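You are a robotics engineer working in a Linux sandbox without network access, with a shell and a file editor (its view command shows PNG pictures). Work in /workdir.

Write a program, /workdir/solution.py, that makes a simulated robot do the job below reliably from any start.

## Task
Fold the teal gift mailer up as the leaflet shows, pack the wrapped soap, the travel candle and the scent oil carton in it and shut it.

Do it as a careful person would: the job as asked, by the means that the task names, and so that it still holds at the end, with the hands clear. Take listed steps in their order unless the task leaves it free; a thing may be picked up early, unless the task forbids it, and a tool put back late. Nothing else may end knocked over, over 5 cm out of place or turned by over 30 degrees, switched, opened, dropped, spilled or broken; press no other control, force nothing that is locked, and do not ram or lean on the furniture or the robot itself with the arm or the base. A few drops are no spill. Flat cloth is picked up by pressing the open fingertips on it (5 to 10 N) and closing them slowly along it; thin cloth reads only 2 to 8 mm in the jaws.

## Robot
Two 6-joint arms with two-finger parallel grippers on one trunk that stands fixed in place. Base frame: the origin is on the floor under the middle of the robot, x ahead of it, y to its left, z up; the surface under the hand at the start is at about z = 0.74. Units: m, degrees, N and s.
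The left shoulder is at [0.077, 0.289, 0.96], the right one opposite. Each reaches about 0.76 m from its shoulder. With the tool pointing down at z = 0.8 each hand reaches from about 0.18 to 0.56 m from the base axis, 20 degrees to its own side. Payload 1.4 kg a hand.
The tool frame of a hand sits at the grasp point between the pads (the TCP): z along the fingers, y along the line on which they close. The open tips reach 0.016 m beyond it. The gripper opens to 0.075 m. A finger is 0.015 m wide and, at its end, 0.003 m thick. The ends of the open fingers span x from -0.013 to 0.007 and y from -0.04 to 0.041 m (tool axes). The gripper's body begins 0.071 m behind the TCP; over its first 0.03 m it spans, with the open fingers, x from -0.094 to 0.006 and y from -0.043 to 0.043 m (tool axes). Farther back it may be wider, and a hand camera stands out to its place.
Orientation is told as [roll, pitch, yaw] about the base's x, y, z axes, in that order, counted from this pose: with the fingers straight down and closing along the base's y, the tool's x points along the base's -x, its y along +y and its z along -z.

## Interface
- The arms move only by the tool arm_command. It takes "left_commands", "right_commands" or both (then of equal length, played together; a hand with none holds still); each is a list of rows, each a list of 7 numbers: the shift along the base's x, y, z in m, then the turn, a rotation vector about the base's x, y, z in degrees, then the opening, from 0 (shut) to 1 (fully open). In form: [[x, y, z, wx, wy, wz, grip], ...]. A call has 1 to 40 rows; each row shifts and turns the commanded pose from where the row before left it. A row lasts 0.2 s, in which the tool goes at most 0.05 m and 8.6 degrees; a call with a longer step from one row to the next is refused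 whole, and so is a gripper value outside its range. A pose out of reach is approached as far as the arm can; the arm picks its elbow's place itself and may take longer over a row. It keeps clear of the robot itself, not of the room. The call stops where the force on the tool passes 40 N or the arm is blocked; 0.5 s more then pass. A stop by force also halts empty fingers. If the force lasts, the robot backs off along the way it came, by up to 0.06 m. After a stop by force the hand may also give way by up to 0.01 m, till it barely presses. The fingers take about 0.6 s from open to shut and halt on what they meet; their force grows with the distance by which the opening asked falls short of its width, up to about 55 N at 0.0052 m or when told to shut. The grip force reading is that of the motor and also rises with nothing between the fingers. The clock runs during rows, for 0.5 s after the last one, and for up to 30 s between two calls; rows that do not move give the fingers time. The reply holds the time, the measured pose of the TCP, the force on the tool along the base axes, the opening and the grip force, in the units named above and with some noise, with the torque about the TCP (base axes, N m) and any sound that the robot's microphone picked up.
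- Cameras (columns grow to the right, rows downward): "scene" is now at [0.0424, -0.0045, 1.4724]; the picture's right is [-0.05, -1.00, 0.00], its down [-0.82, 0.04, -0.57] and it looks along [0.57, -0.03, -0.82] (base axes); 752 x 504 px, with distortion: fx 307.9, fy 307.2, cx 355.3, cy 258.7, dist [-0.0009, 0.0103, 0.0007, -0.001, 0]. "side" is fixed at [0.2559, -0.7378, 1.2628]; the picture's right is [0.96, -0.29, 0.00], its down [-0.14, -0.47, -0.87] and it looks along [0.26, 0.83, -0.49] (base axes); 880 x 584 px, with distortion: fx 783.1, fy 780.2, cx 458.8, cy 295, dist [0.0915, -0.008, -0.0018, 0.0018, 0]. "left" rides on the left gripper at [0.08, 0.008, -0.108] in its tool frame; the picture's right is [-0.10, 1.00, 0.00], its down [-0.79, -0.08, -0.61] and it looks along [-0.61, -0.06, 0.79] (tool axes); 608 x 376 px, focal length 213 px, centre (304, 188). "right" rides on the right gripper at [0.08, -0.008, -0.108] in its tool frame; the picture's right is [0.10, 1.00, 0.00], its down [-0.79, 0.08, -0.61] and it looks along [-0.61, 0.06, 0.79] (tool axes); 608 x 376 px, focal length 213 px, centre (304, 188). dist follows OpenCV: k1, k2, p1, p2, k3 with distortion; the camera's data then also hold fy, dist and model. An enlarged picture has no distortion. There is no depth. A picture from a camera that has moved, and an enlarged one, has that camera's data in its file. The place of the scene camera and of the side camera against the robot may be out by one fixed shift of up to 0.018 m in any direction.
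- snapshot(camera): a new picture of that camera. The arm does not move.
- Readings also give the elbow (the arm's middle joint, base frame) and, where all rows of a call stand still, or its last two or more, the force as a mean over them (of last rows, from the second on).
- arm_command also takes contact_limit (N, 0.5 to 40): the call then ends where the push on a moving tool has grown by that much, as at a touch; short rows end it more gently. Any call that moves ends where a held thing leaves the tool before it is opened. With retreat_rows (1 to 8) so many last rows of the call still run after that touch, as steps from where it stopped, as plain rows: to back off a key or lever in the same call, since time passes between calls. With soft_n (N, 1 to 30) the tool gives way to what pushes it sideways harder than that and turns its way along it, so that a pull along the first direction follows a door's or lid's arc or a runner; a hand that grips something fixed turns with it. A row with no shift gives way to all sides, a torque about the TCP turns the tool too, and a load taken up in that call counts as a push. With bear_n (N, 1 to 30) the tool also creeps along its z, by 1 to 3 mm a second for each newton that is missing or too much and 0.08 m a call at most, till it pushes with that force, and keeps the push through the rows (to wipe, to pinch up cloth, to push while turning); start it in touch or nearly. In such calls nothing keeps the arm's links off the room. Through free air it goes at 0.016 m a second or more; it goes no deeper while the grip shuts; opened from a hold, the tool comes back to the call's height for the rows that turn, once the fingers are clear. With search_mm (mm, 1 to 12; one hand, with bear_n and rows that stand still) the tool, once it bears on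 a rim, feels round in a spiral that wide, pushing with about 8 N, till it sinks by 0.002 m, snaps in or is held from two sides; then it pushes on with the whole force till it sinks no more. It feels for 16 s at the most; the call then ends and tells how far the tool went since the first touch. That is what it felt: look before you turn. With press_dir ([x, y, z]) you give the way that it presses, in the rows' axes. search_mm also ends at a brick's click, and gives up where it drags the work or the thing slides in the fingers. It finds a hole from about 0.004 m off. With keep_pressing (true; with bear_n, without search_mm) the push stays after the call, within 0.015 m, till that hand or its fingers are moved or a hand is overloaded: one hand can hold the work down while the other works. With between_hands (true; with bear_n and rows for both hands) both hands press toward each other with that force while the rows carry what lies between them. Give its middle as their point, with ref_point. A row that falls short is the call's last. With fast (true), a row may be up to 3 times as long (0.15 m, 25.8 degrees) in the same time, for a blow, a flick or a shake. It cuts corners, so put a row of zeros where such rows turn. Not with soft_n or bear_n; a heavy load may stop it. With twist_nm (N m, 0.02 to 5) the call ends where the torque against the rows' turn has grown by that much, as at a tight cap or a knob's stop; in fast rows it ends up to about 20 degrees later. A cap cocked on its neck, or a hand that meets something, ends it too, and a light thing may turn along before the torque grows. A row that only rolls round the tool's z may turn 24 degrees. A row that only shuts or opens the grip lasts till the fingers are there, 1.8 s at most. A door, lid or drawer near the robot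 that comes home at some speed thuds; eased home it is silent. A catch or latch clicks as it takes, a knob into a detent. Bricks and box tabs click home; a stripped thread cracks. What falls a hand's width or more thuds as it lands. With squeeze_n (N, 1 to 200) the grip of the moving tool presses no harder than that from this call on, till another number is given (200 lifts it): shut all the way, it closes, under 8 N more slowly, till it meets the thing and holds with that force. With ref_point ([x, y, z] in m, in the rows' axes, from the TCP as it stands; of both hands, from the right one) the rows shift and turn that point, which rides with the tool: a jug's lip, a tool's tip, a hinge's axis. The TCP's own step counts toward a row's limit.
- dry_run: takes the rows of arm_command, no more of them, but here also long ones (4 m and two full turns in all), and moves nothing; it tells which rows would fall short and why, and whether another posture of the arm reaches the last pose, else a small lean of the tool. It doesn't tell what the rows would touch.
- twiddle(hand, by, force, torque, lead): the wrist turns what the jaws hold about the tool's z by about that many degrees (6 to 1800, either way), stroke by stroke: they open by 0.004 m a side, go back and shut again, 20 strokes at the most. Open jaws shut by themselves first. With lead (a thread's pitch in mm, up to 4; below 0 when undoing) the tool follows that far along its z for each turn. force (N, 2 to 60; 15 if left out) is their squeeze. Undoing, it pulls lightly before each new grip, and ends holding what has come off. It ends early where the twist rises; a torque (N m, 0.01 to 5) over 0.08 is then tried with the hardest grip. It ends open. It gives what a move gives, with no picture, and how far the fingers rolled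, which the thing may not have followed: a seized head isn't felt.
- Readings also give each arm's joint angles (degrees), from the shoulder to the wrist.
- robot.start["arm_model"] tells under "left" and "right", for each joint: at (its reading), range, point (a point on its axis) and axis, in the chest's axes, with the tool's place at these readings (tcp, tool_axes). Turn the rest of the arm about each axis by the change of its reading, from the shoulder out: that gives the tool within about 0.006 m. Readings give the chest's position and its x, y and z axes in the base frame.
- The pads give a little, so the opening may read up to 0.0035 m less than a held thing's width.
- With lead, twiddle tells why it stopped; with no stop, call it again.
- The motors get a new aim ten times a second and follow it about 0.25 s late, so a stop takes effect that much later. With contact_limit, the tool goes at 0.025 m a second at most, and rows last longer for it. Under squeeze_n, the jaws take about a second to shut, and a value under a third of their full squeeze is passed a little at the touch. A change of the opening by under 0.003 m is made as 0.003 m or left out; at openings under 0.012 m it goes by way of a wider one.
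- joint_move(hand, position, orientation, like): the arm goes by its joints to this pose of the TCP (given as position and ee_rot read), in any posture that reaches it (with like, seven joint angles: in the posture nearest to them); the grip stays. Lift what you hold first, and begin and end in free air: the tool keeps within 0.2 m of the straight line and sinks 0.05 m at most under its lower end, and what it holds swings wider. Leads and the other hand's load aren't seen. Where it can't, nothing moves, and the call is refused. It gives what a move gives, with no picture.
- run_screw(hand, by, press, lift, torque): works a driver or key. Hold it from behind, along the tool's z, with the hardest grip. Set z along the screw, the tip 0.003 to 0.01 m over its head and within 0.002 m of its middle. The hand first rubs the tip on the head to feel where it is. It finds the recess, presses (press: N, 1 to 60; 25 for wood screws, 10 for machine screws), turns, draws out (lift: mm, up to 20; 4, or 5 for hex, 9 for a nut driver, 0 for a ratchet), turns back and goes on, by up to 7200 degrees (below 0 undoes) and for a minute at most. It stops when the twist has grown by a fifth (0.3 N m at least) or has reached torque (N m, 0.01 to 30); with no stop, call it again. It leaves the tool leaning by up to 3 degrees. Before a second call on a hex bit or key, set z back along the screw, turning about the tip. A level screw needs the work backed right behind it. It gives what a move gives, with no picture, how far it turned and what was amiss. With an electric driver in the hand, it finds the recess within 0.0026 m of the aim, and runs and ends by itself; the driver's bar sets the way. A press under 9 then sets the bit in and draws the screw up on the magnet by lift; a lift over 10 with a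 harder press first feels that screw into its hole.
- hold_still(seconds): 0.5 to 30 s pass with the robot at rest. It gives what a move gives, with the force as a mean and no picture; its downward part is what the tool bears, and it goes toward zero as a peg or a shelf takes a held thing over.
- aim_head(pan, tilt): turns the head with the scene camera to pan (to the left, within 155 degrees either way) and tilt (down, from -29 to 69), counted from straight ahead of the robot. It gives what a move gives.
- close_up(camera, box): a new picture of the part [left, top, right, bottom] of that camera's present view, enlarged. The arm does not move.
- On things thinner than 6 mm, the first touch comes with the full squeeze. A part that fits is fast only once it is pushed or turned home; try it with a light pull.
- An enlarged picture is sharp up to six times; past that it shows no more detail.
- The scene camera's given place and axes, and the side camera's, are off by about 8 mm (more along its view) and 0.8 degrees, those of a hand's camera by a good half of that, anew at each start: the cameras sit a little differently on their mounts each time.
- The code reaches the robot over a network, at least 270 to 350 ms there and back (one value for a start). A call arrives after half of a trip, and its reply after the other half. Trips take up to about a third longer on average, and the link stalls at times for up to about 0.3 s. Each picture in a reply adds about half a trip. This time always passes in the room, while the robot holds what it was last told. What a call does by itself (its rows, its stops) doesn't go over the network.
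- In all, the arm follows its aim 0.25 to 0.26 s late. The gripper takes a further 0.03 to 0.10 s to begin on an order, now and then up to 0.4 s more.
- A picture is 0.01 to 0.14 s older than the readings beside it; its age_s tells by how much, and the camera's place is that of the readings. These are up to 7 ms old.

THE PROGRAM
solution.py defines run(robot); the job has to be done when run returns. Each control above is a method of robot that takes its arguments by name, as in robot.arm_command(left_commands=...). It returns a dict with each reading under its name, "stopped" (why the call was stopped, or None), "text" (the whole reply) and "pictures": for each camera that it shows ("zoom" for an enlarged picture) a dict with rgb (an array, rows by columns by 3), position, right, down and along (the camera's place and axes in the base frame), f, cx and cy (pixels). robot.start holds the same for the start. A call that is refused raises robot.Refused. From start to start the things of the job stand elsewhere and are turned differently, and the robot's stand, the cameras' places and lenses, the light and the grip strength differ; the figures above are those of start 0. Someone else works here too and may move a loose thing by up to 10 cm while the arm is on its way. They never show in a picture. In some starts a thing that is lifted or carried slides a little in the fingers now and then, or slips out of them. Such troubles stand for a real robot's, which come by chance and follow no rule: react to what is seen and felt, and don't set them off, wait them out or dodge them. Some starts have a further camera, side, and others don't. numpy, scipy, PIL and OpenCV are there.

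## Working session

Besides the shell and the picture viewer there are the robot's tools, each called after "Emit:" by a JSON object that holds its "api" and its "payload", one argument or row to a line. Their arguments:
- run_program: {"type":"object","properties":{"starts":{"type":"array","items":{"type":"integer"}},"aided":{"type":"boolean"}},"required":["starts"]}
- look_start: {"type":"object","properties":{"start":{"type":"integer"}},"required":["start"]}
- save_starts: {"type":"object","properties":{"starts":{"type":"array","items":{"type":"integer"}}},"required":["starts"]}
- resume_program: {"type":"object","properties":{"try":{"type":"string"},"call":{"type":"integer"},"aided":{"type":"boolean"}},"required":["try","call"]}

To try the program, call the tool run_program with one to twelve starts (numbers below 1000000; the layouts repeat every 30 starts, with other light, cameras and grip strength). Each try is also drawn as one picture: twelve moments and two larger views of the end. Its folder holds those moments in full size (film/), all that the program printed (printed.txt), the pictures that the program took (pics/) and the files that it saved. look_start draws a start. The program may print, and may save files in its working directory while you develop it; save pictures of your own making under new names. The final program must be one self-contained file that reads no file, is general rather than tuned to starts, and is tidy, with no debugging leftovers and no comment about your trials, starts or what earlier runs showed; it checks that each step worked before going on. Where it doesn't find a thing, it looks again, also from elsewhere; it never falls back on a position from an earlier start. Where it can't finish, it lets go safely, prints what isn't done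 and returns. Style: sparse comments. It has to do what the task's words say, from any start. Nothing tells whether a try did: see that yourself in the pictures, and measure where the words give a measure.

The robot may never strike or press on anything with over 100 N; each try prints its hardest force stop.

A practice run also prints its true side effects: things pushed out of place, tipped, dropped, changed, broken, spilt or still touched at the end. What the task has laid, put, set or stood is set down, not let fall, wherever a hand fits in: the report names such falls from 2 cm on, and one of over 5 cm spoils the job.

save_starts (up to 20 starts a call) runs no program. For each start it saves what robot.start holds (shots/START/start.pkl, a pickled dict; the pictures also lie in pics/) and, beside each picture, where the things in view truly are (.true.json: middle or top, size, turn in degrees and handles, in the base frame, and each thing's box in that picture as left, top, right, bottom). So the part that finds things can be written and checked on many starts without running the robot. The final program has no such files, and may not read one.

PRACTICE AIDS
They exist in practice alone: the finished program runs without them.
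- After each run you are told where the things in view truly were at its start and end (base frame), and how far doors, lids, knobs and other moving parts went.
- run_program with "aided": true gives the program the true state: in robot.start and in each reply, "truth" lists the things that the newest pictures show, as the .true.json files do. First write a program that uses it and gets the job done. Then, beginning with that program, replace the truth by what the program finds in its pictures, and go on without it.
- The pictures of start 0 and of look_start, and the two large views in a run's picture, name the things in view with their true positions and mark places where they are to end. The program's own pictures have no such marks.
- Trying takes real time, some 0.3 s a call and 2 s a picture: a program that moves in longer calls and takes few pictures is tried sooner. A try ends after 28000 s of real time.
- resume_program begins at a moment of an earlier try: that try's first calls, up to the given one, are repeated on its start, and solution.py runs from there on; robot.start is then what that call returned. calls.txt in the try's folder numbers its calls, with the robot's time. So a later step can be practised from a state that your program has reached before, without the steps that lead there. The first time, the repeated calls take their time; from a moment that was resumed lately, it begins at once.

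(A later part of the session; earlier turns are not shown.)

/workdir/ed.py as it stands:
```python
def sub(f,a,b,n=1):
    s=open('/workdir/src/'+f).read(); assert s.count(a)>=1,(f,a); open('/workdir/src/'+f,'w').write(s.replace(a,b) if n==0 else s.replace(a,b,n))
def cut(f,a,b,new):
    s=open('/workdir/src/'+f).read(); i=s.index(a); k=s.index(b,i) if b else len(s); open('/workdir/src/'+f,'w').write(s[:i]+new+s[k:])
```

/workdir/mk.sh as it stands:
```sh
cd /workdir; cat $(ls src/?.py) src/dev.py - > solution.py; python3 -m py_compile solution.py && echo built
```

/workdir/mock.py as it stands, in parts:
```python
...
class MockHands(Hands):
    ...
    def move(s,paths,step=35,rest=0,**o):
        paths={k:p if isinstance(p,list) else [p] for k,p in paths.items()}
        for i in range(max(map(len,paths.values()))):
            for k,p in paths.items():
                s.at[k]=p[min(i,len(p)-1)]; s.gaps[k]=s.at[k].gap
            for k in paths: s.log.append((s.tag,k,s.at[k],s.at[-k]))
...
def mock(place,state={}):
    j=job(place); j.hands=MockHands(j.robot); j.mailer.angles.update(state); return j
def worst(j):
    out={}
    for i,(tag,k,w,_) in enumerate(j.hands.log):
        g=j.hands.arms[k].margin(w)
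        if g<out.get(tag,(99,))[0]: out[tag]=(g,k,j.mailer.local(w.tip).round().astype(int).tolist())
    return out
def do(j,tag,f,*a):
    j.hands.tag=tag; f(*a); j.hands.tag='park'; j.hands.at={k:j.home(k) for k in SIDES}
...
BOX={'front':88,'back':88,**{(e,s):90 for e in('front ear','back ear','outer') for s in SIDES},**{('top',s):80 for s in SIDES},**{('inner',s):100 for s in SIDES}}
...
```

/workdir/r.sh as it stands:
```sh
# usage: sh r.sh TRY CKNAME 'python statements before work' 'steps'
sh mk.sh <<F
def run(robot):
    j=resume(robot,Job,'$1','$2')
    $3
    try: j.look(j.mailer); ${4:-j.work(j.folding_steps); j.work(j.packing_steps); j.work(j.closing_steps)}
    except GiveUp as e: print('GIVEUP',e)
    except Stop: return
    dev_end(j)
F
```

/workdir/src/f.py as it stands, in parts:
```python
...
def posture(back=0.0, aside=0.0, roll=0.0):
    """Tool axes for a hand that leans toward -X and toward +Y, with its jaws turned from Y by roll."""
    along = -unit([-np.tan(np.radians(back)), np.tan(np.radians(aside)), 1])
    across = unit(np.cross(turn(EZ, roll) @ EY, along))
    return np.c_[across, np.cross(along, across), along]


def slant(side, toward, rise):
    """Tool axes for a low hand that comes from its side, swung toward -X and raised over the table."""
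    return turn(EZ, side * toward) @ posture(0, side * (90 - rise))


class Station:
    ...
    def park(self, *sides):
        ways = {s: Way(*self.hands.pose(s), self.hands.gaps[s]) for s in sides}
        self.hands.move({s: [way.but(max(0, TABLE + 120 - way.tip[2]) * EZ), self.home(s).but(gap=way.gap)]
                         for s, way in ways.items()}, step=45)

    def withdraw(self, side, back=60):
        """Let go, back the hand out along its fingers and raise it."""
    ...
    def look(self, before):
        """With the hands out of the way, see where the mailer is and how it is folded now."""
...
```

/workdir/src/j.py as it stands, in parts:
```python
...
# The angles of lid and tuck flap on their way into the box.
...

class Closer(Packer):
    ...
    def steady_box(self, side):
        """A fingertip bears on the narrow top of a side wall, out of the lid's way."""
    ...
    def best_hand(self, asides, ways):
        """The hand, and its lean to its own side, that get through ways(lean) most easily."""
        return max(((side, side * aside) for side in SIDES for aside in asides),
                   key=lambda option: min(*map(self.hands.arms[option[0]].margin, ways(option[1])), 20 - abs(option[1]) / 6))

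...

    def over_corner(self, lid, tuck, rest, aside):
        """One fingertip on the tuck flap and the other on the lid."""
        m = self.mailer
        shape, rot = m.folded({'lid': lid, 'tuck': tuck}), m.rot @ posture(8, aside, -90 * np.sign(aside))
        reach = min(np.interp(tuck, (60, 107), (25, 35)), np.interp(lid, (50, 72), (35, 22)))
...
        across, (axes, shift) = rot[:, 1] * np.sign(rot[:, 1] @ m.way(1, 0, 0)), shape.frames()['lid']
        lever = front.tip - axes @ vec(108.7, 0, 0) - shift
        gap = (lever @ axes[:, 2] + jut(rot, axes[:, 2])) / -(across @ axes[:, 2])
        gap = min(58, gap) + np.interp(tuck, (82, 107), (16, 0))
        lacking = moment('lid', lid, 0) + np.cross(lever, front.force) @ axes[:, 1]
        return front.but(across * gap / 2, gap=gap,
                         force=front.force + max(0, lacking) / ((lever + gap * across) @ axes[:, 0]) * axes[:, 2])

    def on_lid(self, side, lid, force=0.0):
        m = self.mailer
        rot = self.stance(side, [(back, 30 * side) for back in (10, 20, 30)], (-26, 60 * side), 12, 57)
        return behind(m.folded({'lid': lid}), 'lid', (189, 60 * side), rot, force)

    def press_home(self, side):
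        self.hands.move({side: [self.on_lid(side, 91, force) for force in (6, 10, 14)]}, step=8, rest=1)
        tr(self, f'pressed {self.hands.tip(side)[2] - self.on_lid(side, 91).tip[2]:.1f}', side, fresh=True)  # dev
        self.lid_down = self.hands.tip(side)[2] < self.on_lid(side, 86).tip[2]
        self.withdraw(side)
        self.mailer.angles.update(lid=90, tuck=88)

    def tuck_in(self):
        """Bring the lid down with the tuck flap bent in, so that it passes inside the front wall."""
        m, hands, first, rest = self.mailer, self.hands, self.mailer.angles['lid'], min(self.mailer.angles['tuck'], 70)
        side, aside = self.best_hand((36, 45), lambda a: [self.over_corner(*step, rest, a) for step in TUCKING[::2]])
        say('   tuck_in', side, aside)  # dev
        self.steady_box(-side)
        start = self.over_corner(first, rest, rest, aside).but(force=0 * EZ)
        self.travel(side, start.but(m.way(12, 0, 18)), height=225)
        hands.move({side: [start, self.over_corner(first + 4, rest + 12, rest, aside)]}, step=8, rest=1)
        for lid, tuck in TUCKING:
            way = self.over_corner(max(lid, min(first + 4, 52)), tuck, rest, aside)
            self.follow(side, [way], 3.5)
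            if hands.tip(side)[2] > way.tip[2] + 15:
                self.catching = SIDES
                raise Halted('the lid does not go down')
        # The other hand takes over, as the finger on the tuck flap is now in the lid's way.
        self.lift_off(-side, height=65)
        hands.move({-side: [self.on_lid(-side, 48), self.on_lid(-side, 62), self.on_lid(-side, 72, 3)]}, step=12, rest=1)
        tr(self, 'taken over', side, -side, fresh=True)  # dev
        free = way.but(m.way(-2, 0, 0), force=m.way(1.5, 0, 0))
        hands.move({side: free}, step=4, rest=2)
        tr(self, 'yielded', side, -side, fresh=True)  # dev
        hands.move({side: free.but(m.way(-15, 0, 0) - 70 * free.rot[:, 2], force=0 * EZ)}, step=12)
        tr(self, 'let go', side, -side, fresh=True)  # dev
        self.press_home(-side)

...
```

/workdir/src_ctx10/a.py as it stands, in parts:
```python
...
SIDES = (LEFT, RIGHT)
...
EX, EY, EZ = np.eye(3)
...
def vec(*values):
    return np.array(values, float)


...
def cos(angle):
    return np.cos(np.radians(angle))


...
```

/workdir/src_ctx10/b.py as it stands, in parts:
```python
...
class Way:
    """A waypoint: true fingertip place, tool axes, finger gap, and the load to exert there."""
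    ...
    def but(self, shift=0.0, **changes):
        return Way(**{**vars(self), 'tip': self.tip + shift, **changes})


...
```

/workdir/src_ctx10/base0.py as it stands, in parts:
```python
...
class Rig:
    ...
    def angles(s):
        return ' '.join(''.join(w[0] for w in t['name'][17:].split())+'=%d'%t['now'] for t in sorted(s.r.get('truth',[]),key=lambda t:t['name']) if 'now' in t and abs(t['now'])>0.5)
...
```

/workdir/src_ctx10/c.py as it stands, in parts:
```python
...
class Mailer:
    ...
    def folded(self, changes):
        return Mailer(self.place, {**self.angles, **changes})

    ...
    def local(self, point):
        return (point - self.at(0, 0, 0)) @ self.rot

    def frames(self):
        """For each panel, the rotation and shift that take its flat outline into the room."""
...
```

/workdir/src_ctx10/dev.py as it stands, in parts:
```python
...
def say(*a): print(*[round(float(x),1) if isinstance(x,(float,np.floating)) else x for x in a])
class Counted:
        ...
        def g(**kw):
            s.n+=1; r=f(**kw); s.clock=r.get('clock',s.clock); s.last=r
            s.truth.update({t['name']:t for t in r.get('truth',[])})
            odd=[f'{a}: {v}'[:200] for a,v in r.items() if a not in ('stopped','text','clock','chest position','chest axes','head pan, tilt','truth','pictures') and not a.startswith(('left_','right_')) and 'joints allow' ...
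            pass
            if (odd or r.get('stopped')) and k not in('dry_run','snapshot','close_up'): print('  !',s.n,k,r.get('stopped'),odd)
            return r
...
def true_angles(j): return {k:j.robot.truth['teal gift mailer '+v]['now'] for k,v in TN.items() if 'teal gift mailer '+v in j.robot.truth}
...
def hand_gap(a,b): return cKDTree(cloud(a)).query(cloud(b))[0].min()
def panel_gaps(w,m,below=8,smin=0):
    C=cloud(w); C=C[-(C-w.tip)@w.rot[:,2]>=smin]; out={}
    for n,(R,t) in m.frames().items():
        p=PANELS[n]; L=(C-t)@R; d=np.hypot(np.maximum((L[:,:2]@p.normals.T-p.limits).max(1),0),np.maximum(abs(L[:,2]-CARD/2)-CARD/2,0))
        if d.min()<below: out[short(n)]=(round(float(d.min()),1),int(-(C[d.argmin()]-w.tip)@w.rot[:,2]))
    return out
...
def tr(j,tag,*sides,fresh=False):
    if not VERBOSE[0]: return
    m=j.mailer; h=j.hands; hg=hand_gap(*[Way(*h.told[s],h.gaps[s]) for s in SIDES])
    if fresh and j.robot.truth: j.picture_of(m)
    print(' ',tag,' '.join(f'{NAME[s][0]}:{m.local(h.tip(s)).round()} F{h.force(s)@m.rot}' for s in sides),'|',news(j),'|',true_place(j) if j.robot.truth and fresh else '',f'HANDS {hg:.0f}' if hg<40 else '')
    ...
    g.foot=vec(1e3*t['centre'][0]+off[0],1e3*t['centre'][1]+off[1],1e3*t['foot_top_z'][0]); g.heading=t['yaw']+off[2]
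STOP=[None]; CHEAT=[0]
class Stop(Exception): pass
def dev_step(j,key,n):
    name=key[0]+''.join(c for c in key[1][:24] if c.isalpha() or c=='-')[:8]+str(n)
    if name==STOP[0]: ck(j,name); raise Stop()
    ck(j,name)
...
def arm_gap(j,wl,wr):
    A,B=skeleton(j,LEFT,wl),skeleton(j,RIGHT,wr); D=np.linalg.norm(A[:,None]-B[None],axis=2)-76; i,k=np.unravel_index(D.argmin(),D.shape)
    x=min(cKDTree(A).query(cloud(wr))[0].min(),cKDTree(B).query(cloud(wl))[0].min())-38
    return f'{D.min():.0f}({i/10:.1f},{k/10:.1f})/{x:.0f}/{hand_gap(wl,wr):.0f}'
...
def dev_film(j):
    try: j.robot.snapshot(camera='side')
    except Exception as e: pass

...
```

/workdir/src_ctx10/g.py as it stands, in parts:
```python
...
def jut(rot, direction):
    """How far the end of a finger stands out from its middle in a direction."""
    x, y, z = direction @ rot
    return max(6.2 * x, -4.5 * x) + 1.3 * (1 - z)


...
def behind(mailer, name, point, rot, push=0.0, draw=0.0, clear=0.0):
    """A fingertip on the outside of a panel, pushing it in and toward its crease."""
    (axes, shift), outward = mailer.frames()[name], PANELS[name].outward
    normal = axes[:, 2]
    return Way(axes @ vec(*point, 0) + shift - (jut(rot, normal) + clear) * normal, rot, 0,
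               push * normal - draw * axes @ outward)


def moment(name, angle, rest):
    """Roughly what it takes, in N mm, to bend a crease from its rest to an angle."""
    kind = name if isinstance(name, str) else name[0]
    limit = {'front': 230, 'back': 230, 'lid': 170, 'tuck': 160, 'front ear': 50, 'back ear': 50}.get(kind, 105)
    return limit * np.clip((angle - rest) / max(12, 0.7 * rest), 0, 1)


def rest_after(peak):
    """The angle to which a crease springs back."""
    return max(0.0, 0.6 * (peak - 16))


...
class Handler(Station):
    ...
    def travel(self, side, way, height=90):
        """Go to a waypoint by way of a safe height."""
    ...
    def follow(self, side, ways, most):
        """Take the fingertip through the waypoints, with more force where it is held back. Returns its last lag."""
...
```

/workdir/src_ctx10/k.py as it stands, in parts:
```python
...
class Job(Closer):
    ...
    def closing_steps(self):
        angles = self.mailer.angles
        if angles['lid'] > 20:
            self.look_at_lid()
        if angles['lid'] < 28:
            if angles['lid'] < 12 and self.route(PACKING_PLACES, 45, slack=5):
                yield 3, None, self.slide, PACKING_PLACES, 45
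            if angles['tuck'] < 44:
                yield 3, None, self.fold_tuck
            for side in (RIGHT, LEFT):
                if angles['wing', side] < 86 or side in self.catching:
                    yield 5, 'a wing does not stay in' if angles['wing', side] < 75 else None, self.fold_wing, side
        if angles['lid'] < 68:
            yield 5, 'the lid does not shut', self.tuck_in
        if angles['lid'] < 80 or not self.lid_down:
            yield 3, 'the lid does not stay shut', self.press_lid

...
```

```bash
cd /workdir
python3 - <<'E'
from ed import *
sub('j.py',"TUCKING = [(5, 82), (14, 98), (27, 107), (38, 112), (49, 115), (58, 116), (66, 114)]","TUCKING = [(12, 120), (26, 118), (38, 116), (49, 116), (58, 116), (66, 114)]")
cut('j.py',"    def over_corner(self","    def on_lid(self",'''    def over_corner(self, lid, tuck, rest, aside):
        """One fingertip on the tuck flap and the other on the lid, or clear behind it till it is lower than the corner."""
        m = self.mailer
        shape, rot = m.folded({'lid': lid, 'tuck': tuck}), m.rot @ posture(8, aside, -90 * np.sign(aside))
        reach = min(np.interp(tuck, (60, 107), (30, 34)), np.interp(lid, (50, 72), (34, 22)))
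        front = behind(shape, 'tuck', (212.3 + reach, 0), rot, moment('tuck', tuck, rest) / 35)
        across, (axes, shift) = rot[:, 1] * np.sign(rot[:, 1] @ m.way(1, 0, 0)), shape.frames()['lid']
        lever = front.tip - axes @ vec(108.7, 0, 0) - shift
        gap = (lever @ axes[:, 2] + jut(rot, axes[:, 2])) / -(across @ axes[:, 2])
        gap = min(58, gap) + np.interp(lid + tuck, (110, 132), (15, 0))
        lacking = moment('lid', lid, 0) + np.cross(lever, front.force) @ axes[:, 1]
        return front.but(across * gap / 2, gap=gap,
                         force=front.force + max(0, lacking) / ((lever + gap * across) @ axes[:, 0]) * axes[:, 2])

    def bend_corner(self, side, aside, lid, rest, peak):
        """Come down on the tuck flap and bend it, with the lid where it is."""
        start = self.over_corner(lid, rest, rest, aside).but(force=0 * EZ)
        self.travel(side, start.but(self.mailer.way(10 * cos(lid + rest), 0, 22)), height=225)
        self.hands.move({side: [start] + [self.over_corner(lid, tuck, rest, aside)
                                          for tuck in np.arange(peak, rest, -12)[::-1]]}, step=8, rest=1)
        tr(self, f'corner {self.hands.gap(side):.0f}', side, -side, fresh=True)  # dev

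    def under_lid(self, side, lid, along, depth, push=0.0):
        """A finger from aside, on the inner side of the lid."""
        axes, shift = self.mailer.folded({'lid': lid}).frames()['lid']
        return Way(axes @ vec(along, 62 * side, depth) + shift, self.mailer.rot @ slant(side, 45, 30), 0, -push * axes[:, 2])

    def crease_corner(self, peak=150):
        """Bend the tuck flap far over, while a finger before one wing keeps the lid from coming along."""
        m, hands, lid, rest = self.mailer, self.hands, self.mailer.angles['lid'] - 3, self.mailer.angles['tuck']
        side, aside = self.best_hand((36, 45), lambda a: [self.over_corner(lid, tuck, rest, a) for tuck in (rest, peak)])
        stop = self.under_lid(-side, lid, 162, 54, 0.7)
        clear = stop.but(m.way(-20, 0, 0), force=0 * EZ)
        self.travel(-side, clear.but(-60 * stop.rot[:, 2]), height=130)
        hands.move({-side: [clear, stop]}, step=12)
        tr(self, 'stop', -side, fresh=True)  # dev
        self.bend_corner(side, aside, lid, rest, peak)
        after = max(rest, rest_after(peak))
        ways = [self.over_corner(lid, tuck, after, aside) for tuck in np.linspace(peak, after, 5)[1:]]
        hands.move({side: ways + [ways[-1].but(m.way(5, 25 * side, 50))]}, step=12)
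        hands.move({-side: [clear, clear.but(-70 * stop.rot[:, 2])]}, step=20)
        m.angles['tuck'] = after

''')
cut('j.py',"        m, hands, first, rest = self.mailer, self.hands, self.mailer.angles['lid'], min(","            self.follow(side, [way], 3.5)",'''        m, hands, first, rest = self.mailer, self.hands, self.mailer.angles['lid'], self.mailer.angles['tuck']
        side, aside = self.best_hand((36, 45), lambda a: [self.over_corner(*step, rest, a) for step in TUCKING])
        say('   tuck_in', side, aside)  # dev
        self.steady_box(-side)
        self.bend_corner(side, aside, first, rest, 122)
        for lid, tuck in [step for step in TUCKING if step[0] > min(first, 55)]:
            way = self.over_corner(lid, tuck, rest, aside)
''')
sub('k.py',"""                    yield 5, 'a wing does not stay in' if angles['wing', side] < 75 else None, self.fold_wing, side
""","""                    yield 5, 'a wing does not stay in' if angles['wing', side] < 75 else None, self.fold_wing, side
            if angles['tuck'] < 70:
                yield 4, None, self.crease_corner
""")
E
cat > t22.py <<'E'
from mock import *
for p in ((400,56,1),(410,85,0),(428,183,1),(440,60,0)):
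    j=mock(p,{**BOX,('wing',1):96,('wing',-1):96,'tuck':56,'lid':-5}); m=j.mailer; do(j,'cr',j.crease_corner); do(j,'in',j.tuck_in); do(j,'pr',j.press_lid); g=(999,)
    for tag,k,w,o in j.hands.log:
        wl,wr=(w,o) if k==1 else (o,w); d=hand_gap(wl,wr)
        if d<g[0] and tag=='cr': g=(round(d),arm_gap(j,wl,wr),j.mailer.local(wl.tip),j.mailer.local(wr.tip))
    print(p,{k:(round(v[0]),*v[1:]) for k,v in worst(j).items()},g)
j=mock((410,85,0),{**BOX,('wing',1):96,('wing',-1):96,'tuck':56,'lid':-8}); m=j.mailer
for d in (50,54,58):
    w=j.under_lid(-1,-8,162,d); print(d,[panel_gaps(w,m.folded({'tuck':t}),12) for t in (56,110,130)])
for lid,t in [(-8,t) for t in (56,80,100,120,135,150)]+TUCKING:
    w=j.over_corner(lid,t,56 if lid<0 else 80,36); print(lid,t,m.local(w.tip),round(w.gap),w.force@m.rot,panel_gaps(w,m.folded({'lid':lid,'tuck':t}),12))
E
python3 t22.py
```

```text
(400, 56, 1) {'cr': (10, 1, [-143, 387, 225]), 'in': (10, 1, [-143, 407, 225]), 'pr': (21, 1, [-143, 407, 180])} (66, '162(4.9,3.0)/119/66', array([ 61.6,   1.3, 145.2]), array([ 13.3, -62. , 117.5]))
(410, 85, 0) {'cr': (10, 1, [-160, 355, 225]), 'in': (10, 1, [-160, 375, 225]), 'pr': (21, 1, [-160, 375, 180])} (66, '160(4.9,3.0)/117/66', array([ 61.6,   1.3, 145.2]), array([ 13.3, -62. , 117.5]))
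(428, 183, 1) {'cr': (10, 1, [-173, 260, 225]), 'in': (10, 1, [-173, 280, 225]), 'pr': (21, 1, [-173, 280, 180])} (66, '158(4.9,3.0)/115/66', array([ 61.6,   1.3, 145.2]), array([ 13.3, -62. , 117.5]))
(440, 60, 0) {'cr': (10, 1, [-190, 380, 225]), 'in': (10, 1, [-190, 400, 225]), 'pr': (21, 1, [-190, 400, 180])} (66, '162(4.9,3.0)/120/66', array([ 61.6,   1.3, 145.2]), array([ 13.3, -62. , 117.5]))
50 [{'Rwi': (0.0, 9)}, {'Rwi': (0.0, 9)}, {'Rwi': (0.0, 9)}]
54 [{'Rwi': (2.8, 8)}, {'Rwi': (2.8, 8)}, {'Rwi': (2.8, 8)}]
58 [{'Rwi': (6.8, 12)}, {'Rwi': (6.8, 12)}, {'Rwi': (6.8, 12)}]
-8 56 [ 76.3   1.4 183.8] 42 [0. 0. 0.] {'tuck': (0.0, 0)}
-8 80 [ 70.8   1.7 175.7] 50 [-1.   0.  -2.6] {'tuck': (0.0, 0)}
-8 100 [ 67.2   1.8 165.4] 54 [-0.   0.  -4.6] {'tuck': (0.0, 0)}
-8 120 [ 65.3   1.7 153.2] 50 [ 0.8  0.  -4.2] {'tuck': (0.0, 0)}
-8 135 [ 61.    1.2 143.7] 35 [ 0.7  0.  -3.4] {'lid': (0.6, 23), 'tuck': (0.1, 0)}
-8 150 [ 61.3   0.8 135.6] 25 [ 0.5  0.  -2.4] {'lid': (0.0, 6), 'tuck': (0.0, 11)}
12 120 [ 26.5   1.2 141. ] 35 [-0.4  0.  -2.9] {'lid': (1.0, 0), 'tuck': (0.0, 0)}
26 118 [  8.5   1.3 127.9] 38 [-0.  0. -3.] {'lid': (0.3, 0), 'tuck': (0.0, 0)}
38 116 [ -3.    1.4 113.3] 42 [ 0.3  0.  -3.1] {'lid': (1.0, 2), 'tuck': (0.0, 0)}
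49 116 [-8.4  1.6 97.1] 49 [ 0.5  0.  -3.3] {'lid': (1.0, 2), 'tuck': (0.4, 0)}
58 116 [-11.1   1.7  87.1] 52 [ 0.7  0.  -3.7] {'lid': (0.0, 0), 'tuck': (0.8, 0)}
66 114 [-12.6   1.9  78.6] 56 [ 0.8  0.  -4.1] {'lid': (1.0, 2), 'tuck': (1.4, 0)}
```

```bash
cd /workdir && sed -i 's/self.under_lid(-side, lid, 162, 54, 0.7)/self.under_lid(-side, lid, 162, 51, 0.7)/' src/j.py && sed -i "s/^def dev_step(j,key,n):/def dev_step(j,key,n):\n    if n>=TRIES[0]: raise Stop()/; s/^STOP=\[None\]; CHEAT=\[0\]/STOP=[None]; CHEAT=[0]; TRIES=[99]/" src/dev.py && sh r.sh 063_start6 tuck_in1 "VERBOSE[0]=3; TRIES[0]=2" "j.work(j.closing_steps)"
```

```text
built
```

Emit:
{"api": "resume_program", "payload": {
  "try": "063_start6",
  "call": 428,
  "aided": true
}}

```text
start 6: the program ran to its end; ended at 1184 s after 106 calls; force stops 0; side effects: none; picture: runs/070_start6/film.png
truly, at the start (base frame, m): teal gift mailer middle [0.383, 0.332, 0.741], turned -63.0 degrees; wrapped soap middle [0.345, -0.182, 0.759], turned -21.0 degrees; teal gift mailer inside top [0.387, 0.334, 0.743], turned -63.0 degrees; travel candle middle [0.384, -0.101, 0.761], turned -24.0 degrees; scent oil carton middle [0.412, -0.02, 0.761], turned -29.0 degrees; teal gift mailer front wall middle [0.311, 0.295, 0.741], turned to 0.0 degrees (shut 90.0, open 0.0); teal gift mailer right front ear middle [0.363, 0.194, 0.741], turned to -0.0 degrees (shut 90.0, open 0.0); teal gift mailer right outer wall middle [0.438, 0.224, 0.741], turned to -0.0 degrees (shut 90.0, open 0.0); teal gift mailer right wall top middle [0.452, 0.197, 0.741], turned to 0.0 degrees (shut 90.0, open 0.0); teal gift mailer back wall middle [0.456, 0.369, 0.741], turned to -0.0 degrees (shut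 90.0, open 0.0); teal gift mailer left front ear middle [0.261, 0.397, 0.741], turned to -0.0 degrees (shut 90.0, open 0.0); teal gift mailer right back ear middle [0.506, 0.267, 0.741], turned to 0.0 degrees (shut 90.0, open 0.0); teal gift mailer right inner wall middle [0.466, 0.17, 0.741], turned to 0.0 degrees (shut 90.0, open 0.0); teal gift mailer left outer wall middle [0.329, 0.44, 0.741], turned to -0.0 degrees (shut 90.0, open 0.0); teal gift mailer left wall top middle [0.315, 0.467, 0.741], turned to 0.0 degrees (shut 90.0, open 0.0); teal gift mailer left back ear middle [0.404, 0.469, 0.741], turned to 0.0 degrees (shut 90.0, open 0.0)
truly, at the end (base frame, m): teal gift mailer middle [0.423, 0.182, 0.741], turned -79.0 degrees; wrapped soap middle [0.426, 0.14, 0.753], turned 12.0 degrees; teal gift mailer inside top [0.427, 0.182, 0.743], turned -79.0 degrees; travel candle middle [0.434, 0.198, 0.755], turned -46.0 degrees; scent oil carton middle [0.41, 0.235, 0.755], turned 13.0 degrees; teal gift mailer left wall top middle [0.405, 0.27, 0.797], turned to 85.6 degrees (shut 90.0, open 0.0); teal gift mailer left lid wing middle [0.444, 0.266, 0.85], turned to 100.0 degrees (shut 90.0, open 0.0); teal gift mailer left front ear middle [0.375, 0.264, 0.768], turned to 89.5 degrees (shut 90.0, open 0.0); teal gift mailer left outer wall middle [0.405, 0.274, 0.769], turned to 89.5 degrees (shut 90.0, open 0.0); teal gift mailer left inner wall middle [0.406, 0.267, 0.77], turned to 93.6 degrees (shut 90.0, open 0.0); teal gift mailer tuck flap middle [0.457, 0.189, 0.907], turned to 76.8 degrees (shut 90.0, open 0.0); teal gift mailer front wall middle [0.369, 0.171, 0.769], turned to 89.7 degrees (shut 90.0, open 0.0); teal gift mailer lid middle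 [0.478, 0.193, 0.849], turned to -1.4 degrees (shut 90.0, open 0.0); teal gift mailer back wall middle [0.476, 0.192, 0.769], turned to 89.3 degrees (shut 90.0, open 0.0); gift goods board middle [0.381, -0.102, 0.744], turned -24.0 degrees; teal gift mailer right lid wing middle [0.474, 0.112, 0.851], turned to 100.9 degrees (shut 90.0, open 0.0)
truly, parts that move: teal gift mailer front wall turns from 90 (shut) to 0 (open) degrees: 0 at the start, 0 to 89.7 on the way, 89.7 at the end; teal gift mailer right front ear turns from 90 (shut) to 0 (open) degrees: -0 at the start, -0 to 89.5 on the way, 89.5 at the end; teal gift mailer right outer wall turns from 90 (shut) to 0 (open) degrees: -0 at the start, -0 to 89.8 on the way, 89.5 at the end; teal gift mailer right wall top turns from 90 (shut) to 0 (open) degrees: 0 at the start, 0 to 83.8 on the way, 83.8 at the end; teal gift mailer back wall turns from 90 (shut) to 0 (open) degrees: -0 at the start, -0 to 91.4 on the way, 89.3 at the end; teal gift mailer left front ear turns from 90 (shut) to 0 (open) degrees: -0 at the start, -0 to 90 on the way, 89.5 at the end; teal gift mailer right back ear turns from 90 (shut) to 0 (open) degrees: 0 at the start, 0 to 89.5 on the way, 89.5 at the end; teal gift mailer right inner wall turns from 90 (shut) to 0 (open) degrees: 0 at the start, 0 to 95.5 on the way, 95.4 at the end
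-5.9] |  | [432. 182.   5.] 
    gap 56 extra [-3.3  0.1 -2.2] lag [-29.6   1.  -20.2] l:[17.  1. 99.] F[ 0.1 -1.8 -7.6] | tuck=88 | [432. 182.   5.] 
    gap 56 extra [-3.5  0.1 -3.5] lag [-27.9   1.8 -20.4] l:[15.  0. 99.] F[ -2.6  -1.7 -10.4] |  | [432. 182.   5.] 
    gap 56 extra [-3.5  0.1 -3.5] lag [-28.    2.3 -20.7] l:[15. -0. 99.] F[ -2.9  -1.6 -11.5] |  | [432. 182.   5.] 
   HALTED the lid does not go down
  look 490 [408.4 201.3  13.1] 0.75/240 lid=5 tuck=78 | off [-9.6 17.3  0.1] lid 5!=2 Lto 80!=86 Lin 100!=94
== fold_wing-1 call 490 t=1106
  landed -2.7 l:[-5. 87. 65.] F[ 0.4 -0.5 -2.8] | lid=2 tuck=77 |  
  landed -2.3 l:[-10.  88.  64.] F[ 1.3 -0.7 -3.6] | Lou=90 |  
  landed -1.8 l:[-12.  88.  64.] F[ 1.3 -0.3 -3.3] |  |  
  bearing l:[-11.  88.  65.] F[  0.3   0.5 -17.7] | Lou=90 |  
    gap 0 extra [-0.1 -0.1 -0.2] lag [-0.6 -1.  -2.2] r:[ 20. -67. 109.] F[-1.1 -0.3  0.6] | Rwi=129 | [422. 182.  11.] 
    gap 0 extra [-0.2  0.  -0.2] lag [-0.8  1.   0.3] r:[ 32. -57. 108.] F[0.2 0.5 0.2] | lid=0 Rwi=146 | [422. 182.  11.] 
    gap 0 extra [-0.3 -0.  -0.4] lag [-1.1 -0.2 -1.9] r:[ 46. -50. 110.] F[0.8 0.1 0.1] | lid=-1 Rwi=166 | [422. 182.  11.] 
    gap 0 extra [-0.1  0.1 -0.1] lag [1.6 1.4 2.6] r:[ 53. -49. 105.] F[ 1.5 -0.1 -0.4] | back=88 lid=-3 Rwi=172 | [422. 182.  11.] 
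  peak r:[ 53. -49. 105.] F[ 1.5 -0.1 -0.4] l:[-11.  88.  65.] F[  0.3   0.5 -17.7] |  | [422. 182.  11.] 
  look 512 [412.9 199.5  11.3] 0.73/242 lid=2 Rwi=99 | off [-9.1 17.5  0.3] Lto 80!=86 Lin 100!=94
== fold_wing1 call 512 t=1144
  landed 1.2 r:[-11. -89.  61.] F[ 0.5  0.8 -1. ] | back=89 lid=1 Rwi=101 |  
  bearing r:[-10. -86.  62.] F[ -0.8  -0.9 -15.3] |  |  
    gap 0 extra [0.2 0.1 0.3] lag [2.1 0.8 2.8] l:[ 15.  82. 104.] F[-1.7  0.6  0. ] | Lwi=103 | [422. 182.  11.] 
    gap 0 extra [0.2 0.2 0.2] lag [-0.4  0.9 -0.7] l:[ 23.  67. 109.] F[-1.6  0.4  0. ] | Lwi=125 | [422. 182.  11.] 
    gap 0 extra [0.2 0.4 0.1] lag [-0.2  1.5 -1.6] l:[ 35.  55. 111.] F[ 0.2 -0.1 -0.3] | lid=-1 Lwi=147 | [422. 182.  11.] 
    gap 0 extra [0.1 0.2 0.1] lag [-0.3 -1.2  0.3] l:[ 48.  52. 108.] F[ 0.9 -0.4 -1. ] | lid=-3 Lwi=167 | [422. 182.  11.] 
    gap 0 extra [ 0.1 -0.   0. ] lag [-0.6 -2.1 -0.7] l:[ 58.  49. 108.] F[ 2.3 -0.6 -1. ] | lid=-8 Lwi=172 | [423. 182.  11.] 
  peak l:[ 58.  49. 108.] F[ 2.3 -0.6 -1. ] r:[-10. -86.  62.] F[ -0.7  -0.9 -15.3] |  | [423. 182.  11.] 
  look 534 [413.1 199.4  11.2] 0.74/253 Lwi=99 | off [-9.9 17.4  0.2] Lto 80!=86 Lin 100!=94
```

```bash
cd /workdir && cut -c1-170 runs/070_start6/printed.txt | sed -n 2,28p
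```

```text
== crease_corner1 call 429 t=0
  stop r:[ 18. -62. 120.] F[ 0.3  0.  -0.3] | front=90 back=89 lid=-6 tuck=54 Lfrea=90 Lbaea=90 Lou=90 Lto=86 Lin=94 Lwi=91 Rfrea=90 Rbaea=90 Rou=90 Rto=84 Rin=96 Rwi=97 
  corner 24 l:[ 73.  -1. 155.] F[ 0.8 -1.1 -6.5] r:[ 16. -62. 118.] F[ 1.   0.6 -0.6] | lid=-8 tuck=140 | [432. 182.   5.] 
  look 441 [422.6 199.3   4.7] 0.73/247 tuck=74 | off [-9.4 17.3 -0.3] Lto 80!=86 Lin 100!=94
== tuck_in1 call 441 t=1035
   tuck_in 1 36
  landed 1.5 r:[-10. -88.  62.] F[ 0.4  0.5 -1.1] | lid=-6 tuck=75 |  
  bearing r:[ -9. -86.  63.] F[ -0.8  -1.2 -15.3] |  |  
  corner 45 l:[ 57.   1. 150.] F[ 1.   0.1 -3.5] r:[ -9. -86.  63.] F[ -0.8  -1.2 -15.3] | lid=-4 tuck=133 | [432. 182.   5.] 
    gap 35 extra [ 0.1 -0.   0.6] lag [ 1.1 -0.1  5.8] l:[ 25.   1. 135.] F[-0.6  0.7 -1.5] | lid=7 | [432. 182.   5.] 
    gap 35 extra [ 0.3 -0.   1.3] lag [1.8 0.1 5.8] l:[ 25.   1. 135.] F[-0.4  0.7 -0.9] | tuck=132 | [432. 182.   5.] 
    gap 35 extra [ 0.5 -0.   1.9] lag [ 1.8 -0.1  5.9] l:[ 25.   1. 135.] F[-0.3  0.7 -0.2] |  | [432. 182.   5.] 
    gap 38 extra [-1.2  0.  -0.2] lag [-10.5   0.3  -1.9] l:[ 19.   1. 130.] F[-1.2  0.5 -2.6] | lid=12 | [432. 182.   5.] 
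    gap 38 extra [-2.2  0.1 -0.4] lag [-9.   0.2 -1.5] l:[ 18.   1. 129.] F[-2.   0.3 -2.8] |  | [432. 182.   5.] 
    gap 38 extra [-2.8  0.1 -0.5] lag [-5.8  0.1 -0.9] l:[ 14.   1. 129.] F[-2.7  0.2 -3. ] | lid=15 tuck=130 | [432. 182.   5.] 
    gap 42 extra [-2.4  0.1 -0.7] lag [-21.7   0.9  -6.7] l:[ 19.   1. 120.] F[-1.6  0.4 -2.6] | back=91 lid=12 | [432. 182.   5.] 
    gap 42 extra [-3.5  0.1 -1.4] lag [-19.4   0.8  -6.1] l:[ 16.   1. 119.] F[-3.8  0.4 -3.3] | lid=14 tuck=129 | [432. 182.   5.] 
    gap 42 extra [-3.5  0.1 -2.1] lag [-19.2   1.1  -6.2] l:[ 16.   0. 119.] F[-5.1  0.6 -3.9] |  | [432. 182.   5.] 
    gap 49 extra [-2.9  0.1 -1.1] lag [-26.7   0.9  -9.8] l:[ 18.   1. 107.] F[-1.9  0.3 -2.9] | lid=12 tuck=112 | [432. 182.   5.] 
    gap 49 extra [-3.5  0.1 -2.1] lag [-24.5   1.3  -9.1] l:[ 16.   0. 106.] F[-4.6  0.4 -3.9] | lid=13 tuck=111 | [432. 182.   5.] 
    gap 49 extra [-3.5 -0.  -3.1] lag [-24.8   1.4  -9.5] l:[ 16.   0. 107.] F[-5.1  0.4 -5. ] |  | [432. 182.   5.] 
    gap 52 extra [-3.3  0.1 -1.3] lag [-29.9   0.8 -11.5] l:[19.  1. 99.] F[-2.   0.2 -3.3] | tuck=103 | [432. 182.   5.] 
    gap 52 extra [-3.5  0.  -2.6] lag [-29.1   1.5 -12.1] l:[18.  0. 99.] F[-5.1  0.3 -4.8] | tuck=102 | [432. 182.   5.] 
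    gap 52 extra [-3.5 -0.1 -3.5] lag [-29.    1.7 -12. ] l:[18. -0. 99.] F[-5.4  0.3 -5.9] |  | [432. 182.   5.] 
    gap 56 extra [-3.3  0.1 -2.2] lag [-29.6   1.  -20.2] l:[17.  1. 99.] F[ 0.1 -1.8 -7.6] | tuck=88 | [432. 182.   5.] 
    gap 56 extra [-3.5  0.1 -3.5] lag [-27.9   1.8 -20.4] l:[15.  0. 99.] F[ -2.6  -1.7 -10.4] |  | [432. 182.   5.] 
    gap 56 extra [-3.5  0.1 -3.5] lag [-28.    2.3 -20.7] l:[15. -0. 99.] F[ -2.9  -1.6 -11.5] |  | [432. 182.   5.] 
```

```bash
cd /workdir && cat > tst.py <<'E'
def test(j):
    m,h=j.mailer,j.hands
    def show(tag,side):
        tr(j,tag,side,fresh=True); a=true_angles(j); print('     ',[round(a[k],1) for k in ('lid','back',('wing',1),('wing',-1),('outer',1),('outer',-1))])
    for side,force in ((1,16),(1,8)):
        j.steady_box(-side)
        if force<16: h.move({-side:h.goals[-side].but(force=-force*EZ)},rest=1)
        rot=m.rot@posture(-5,36*side,-90*side)
        at=lambda l,f=0,c=0: behind(m.folded({'lid':l}),'lid',(195,0),rot,f,0,c)
        j.travel(side,at(-6,0,15),height=225)
        for l,f in ((5,1),(15,2),(22,2),(28,2),(34,2)):
            h.move({side:at(l,f)},step=8,rest=1); show(f'l{l} want {m.local(at(l).tip)}',side)
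        dev_film(j)
        h.move({side:[at(15),at(-5,0,10),at(-5,0,10).but(80*EZ)]},step=15); show('off',side)
        j.withdraw(-side); j.park(*SIDES); j.look(j.mailer); m=j.mailer
E
sh r.sh 063_start6 tuck_in1 "exec(open('/workdir/tst.py').read(),globals())" "test(j)"
```

```text
built
```

Emit:
{"api": "resume_program", "payload": {
  "try": "063_start6",
  "call": 428,
  "aided": true
}}

```text
start 6: the program ran to its end; ended at 1085 s after 46 calls; force stops 0; side effects: none; picture: runs/071_start6/film.png
truly, at the start (base frame, m): teal gift mailer middle [0.383, 0.332, 0.741], turned -63.0 degrees; wrapped soap middle [0.345, -0.182, 0.759], turned -21.0 degrees; teal gift mailer inside top [0.387, 0.334, 0.743], turned -63.0 degrees; travel candle middle [0.384, -0.101, 0.761], turned -24.0 degrees; scent oil carton middle [0.412, -0.02, 0.761], turned -29.0 degrees; teal gift mailer front wall middle [0.311, 0.295, 0.741], turned to 0.0 degrees (shut 90.0, open 0.0); teal gift mailer right front ear middle [0.363, 0.194, 0.741], turned to -0.0 degrees (shut 90.0, open 0.0); teal gift mailer right outer wall middle [0.438, 0.224, 0.741], turned to -0.0 degrees (shut 90.0, open 0.0); teal gift mailer right wall top middle [0.452, 0.197, 0.741], turned to 0.0 degrees (shut 90.0, open 0.0); teal gift mailer back wall middle [0.456, 0.369, 0.741], turned to -0.0 degrees (shut 90.0, open 0.0); teal gift mailer left front ear middle [0.261, 0.397, 0.741], turned to -0.0 degrees (shut 90.0, open 0.0); teal gift mailer right back ear middle [0.506, 0.267, 0.741], turned to 0.0 degrees (shut 90.0, open 0.0); teal gift mailer right inner wall middle [0.466, 0.17, 0.741], turned to 0.0 degrees (shut 90.0, open 0.0); teal gift mailer left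 outer wall middle [0.329, 0.44, 0.741], turned to -0.0 degrees (shut 90.0, open 0.0); teal gift mailer left wall top middle [0.315, 0.467, 0.741], turned to 0.0 degrees (shut 90.0, open 0.0); teal gift mailer left back ear middle [0.404, 0.469, 0.741], turned to 0.0 degrees (shut 90.0, open 0.0)
truly, at the end (base frame, m): teal gift mailer middle [0.423, 0.183, 0.741], turned -86.0 degrees; wrapped soap middle [0.422, 0.141, 0.753], turned 5.0 degrees; teal gift mailer inside top [0.427, 0.184, 0.743], turned -86.0 degrees; travel candle middle [0.435, 0.198, 0.755], turned -53.0 degrees; scent oil carton middle [0.415, 0.238, 0.755], turned 6.0 degrees; teal gift mailer left lid wing middle [0.441, 0.266, 0.845], turned to 90.9 degrees (shut 90.0, open 0.0); teal gift mailer left wall top middle [0.417, 0.273, 0.797], turned to 85.6 degrees (shut 90.0, open 0.0); teal gift mailer left front ear middle [0.387, 0.271, 0.768], turned to 89.5 degrees (shut 90.0, open 0.0); teal gift mailer left outer wall middle [0.417, 0.277, 0.769], turned to 89.5 degrees (shut 90.0, open 0.0); teal gift mailer left inner wall middle [0.417, 0.27, 0.77], turned to 93.7 degrees (shut 90.0, open 0.0); teal gift mailer tuck flap middle [0.434, 0.184, 0.909], turned to 54.2 degrees (shut 90.0, open 0.0); teal gift mailer front wall middle [0.369, 0.18, 0.769], turned to 89.7 degrees (shut 90.0, open 0.0); teal gift mailer lid middle [0.466, 0.186, 0.848], turned to 10.0 degrees (shut 90.0, open 0.0); teal gift mailer back wall middle [0.476, 0.187, 0.769], turned to 90.9 degrees (shut 90.0, open 0.0); teal gift mailer right lid wing middle [0.452, 0.106, 0.845], turned to 97.1 degrees (shut 90.0, open 0.0); gift goods board middle [0.381, -0.102, 0.744], turned -24.0 degrees
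truly, parts that move: teal gift mailer front wall turns from 90 (shut) to 0 (open) degrees: 0 at the start, 0 to 89.7 on the way, 89.7 at the end; teal gift mailer right front ear turns from 90 (shut) to 0 (open) degrees: -0 at the start, -0 to 89.5 on the way, 89.5 at the end; teal gift mailer right outer wall turns from 90 (shut) to 0 (open) degrees: -0 at the start, -0 to 89.9 on the way, 89.5 at the end; teal gift mailer right wall top turns from 90 (shut) to 0 (open) degrees: 0 at the start, 0 to 83.9 on the way, 83.9 at the end; teal gift mailer back wall turns from 90 (shut) to 0 (open) degrees: -0 at the start, -0 to 91.4 on the way, 90.9 at the end; teal gift mailer left front ear turns from 90 (shut) to 0 (open) degrees: -0 at the start, -0 to 89.5 on the way, 89.5 at the end; teal gift mailer right back ear turns from 90 (shut) to 0 (open) degrees: 0 at the start, 0 to 89.5 on the way, 89.5 at the end; teal gift mailer right inner wall turns from 90 (shut) to 0 (open) degrees: 0 at the start, 0 to 95.5 on the way, 95.3 at the end
59 front=88 back=88 lid=-4 tuck=53 Lfrea=90 Lbaea=90 Lou=90 Lto=80 Lin=100 Lwi=90 Rfrea=90 Rbaea=90 Rou=90 Rto=80 Rin=100 Rwi=96 | off [-9.4 17.7  0.5] Lto 80!=86 Lin 100!=94
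  landed 0.9 r:[-11. -89.  61.] F[ 0.6  0.7 -1.5] | front=90 back=89 lid=-6 tuck=54 Lfrea=90 Lbaea=90 Lou=90 Lto=86 Lin=94 Lwi=91 Rfrea=90 Rbaea=90 Rou=90 Rto=84 Rin=96 Rwi=97 |  
  bearing r:[-10. -86.  63.] F[ -0.5  -1.  -15.7] |  |  
  l5 want [ 54.1   0.  142.1] l:[ 53.  -1. 137.] F[-1.1  0.5  1.7] | back=91 lid=3 | [428. 183.   1.] 
      [2.9, 91.3, 90.9, 97.1, 89.5, 89.5]
  l15 want [ 39.6   0.  140.6] l:[ 39.  -1. 135.] F[-1.9  0.5  1.4] | lid=10 | [428. 183.   1.] 
      [10.4, 91.4, 90.9, 97.1, 89.5, 89.5]
  l22 want [ 29.6   0.  138.1] l:[ 36.  -1. 135.] F[-2.6  0.5  0.8] | lid=12 | [428. 183.   1.] 
      [12.5, 91.4, 90.9, 97.1, 89.5, 89.5]
  l28 want [ 21.4   0.  135. ] l:[ 32.  -1. 134.] F[-2.9  0.3  0.1] | lid=16 | [428. 183.   1.] 
      [15.9, 91.4, 90.9, 97.1, 89.5, 89.5]
  l34 want [ 13.5   0.  131. ] l:[ 22.  -1. 131.] F[-3.   0.4 -0.2] | lid=24 | [428. 183.   1.] 
      [23.7, 91.4, 90.9, 97.1, 89.5, 89.5]
  off l:[ 78.  -1. 214.] F[-0.   0.5  2. ] | lid=9 | [428. 183.   1.] 
      [9.4, 91.0, 90.9, 97.1, 89.5, 89.5]
  look 451 [418.3 200.8   1.6] 0.69/228 lid=14 | off [-9.7 17.8  0.6] lid 14!=9 Lto 80!=86 Lin 100!=94
  landed 0.8 r:[-11. -89.  62.] F[ 0.7  1.  -1.5] |  |  
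  bearing r:[-10. -87.  63.] F[ -0.4  -0.7 -15.8] |  |  
  l5 want [ 54.1  -0.  142.1] l:[ 45.   0. 136.] F[0.1 0.3 1.4] |  | [428. 183.   1.] 
      [9.4, 90.7, 90.9, 97.1, 89.5, 89.5]
  l15 want [ 39.6  -0.  140.6] l:[ 34.  -0. 135.] F[-1.4  0.5  1.4] | lid=15 | [428. 183.   1.] 
      [14.9, 91.2, 90.9, 97.1, 89.5, 89.5]
  l22 want [ 29.6  -0.  138.1] l:[ 29.  -0. 133.] F[-1.7  0.4  0.8] | lid=18 | [428. 183.   2.] 
      [18.3, 91.4, 90.9, 97.1, 89.5, 89.5]
  l28 want [ 21.4  -0.  135. ] l:[ 23.   0. 132.] F[-1.7  0.1  0.1] | lid=20 | [423. 183.   4.] 
      [19.8, 91.4, 90.9, 97.1, 89.5, 89.5]
  l34 want [ 13.5  -0.  131. ] l:[ 19.   0. 130.] F[-2.1  0.  -0.6] | lid=23 | [423. 183.   4.] 
      [22.9, 91.4, 90.9, 97.1, 89.5, 89.5]
  off l:[ 78.  -3. 213.] F[-0.2  0.8  2.4] | lid=10 | [423. 183.   4.] 
      [10.0, 91.1, 90.9, 97.1, 89.5, 89.5]
  look 474 [413.5 201.1   3.9] 0.68/225  | off [-9.5 18.1 -0.1] lid 14!=10 Lto 80!=86 Lin 100!=94
== end call 474 t=1084
END front=90 back=91 lid=10 tuck=54 Lfrea=90 Lbaea=90 Lou=90 Lto=86 Lin=94 Lwi=91 Rfrea=90 Rbaea=90 Rou=90 Rto=84 Rin=95 Rwi=97
```

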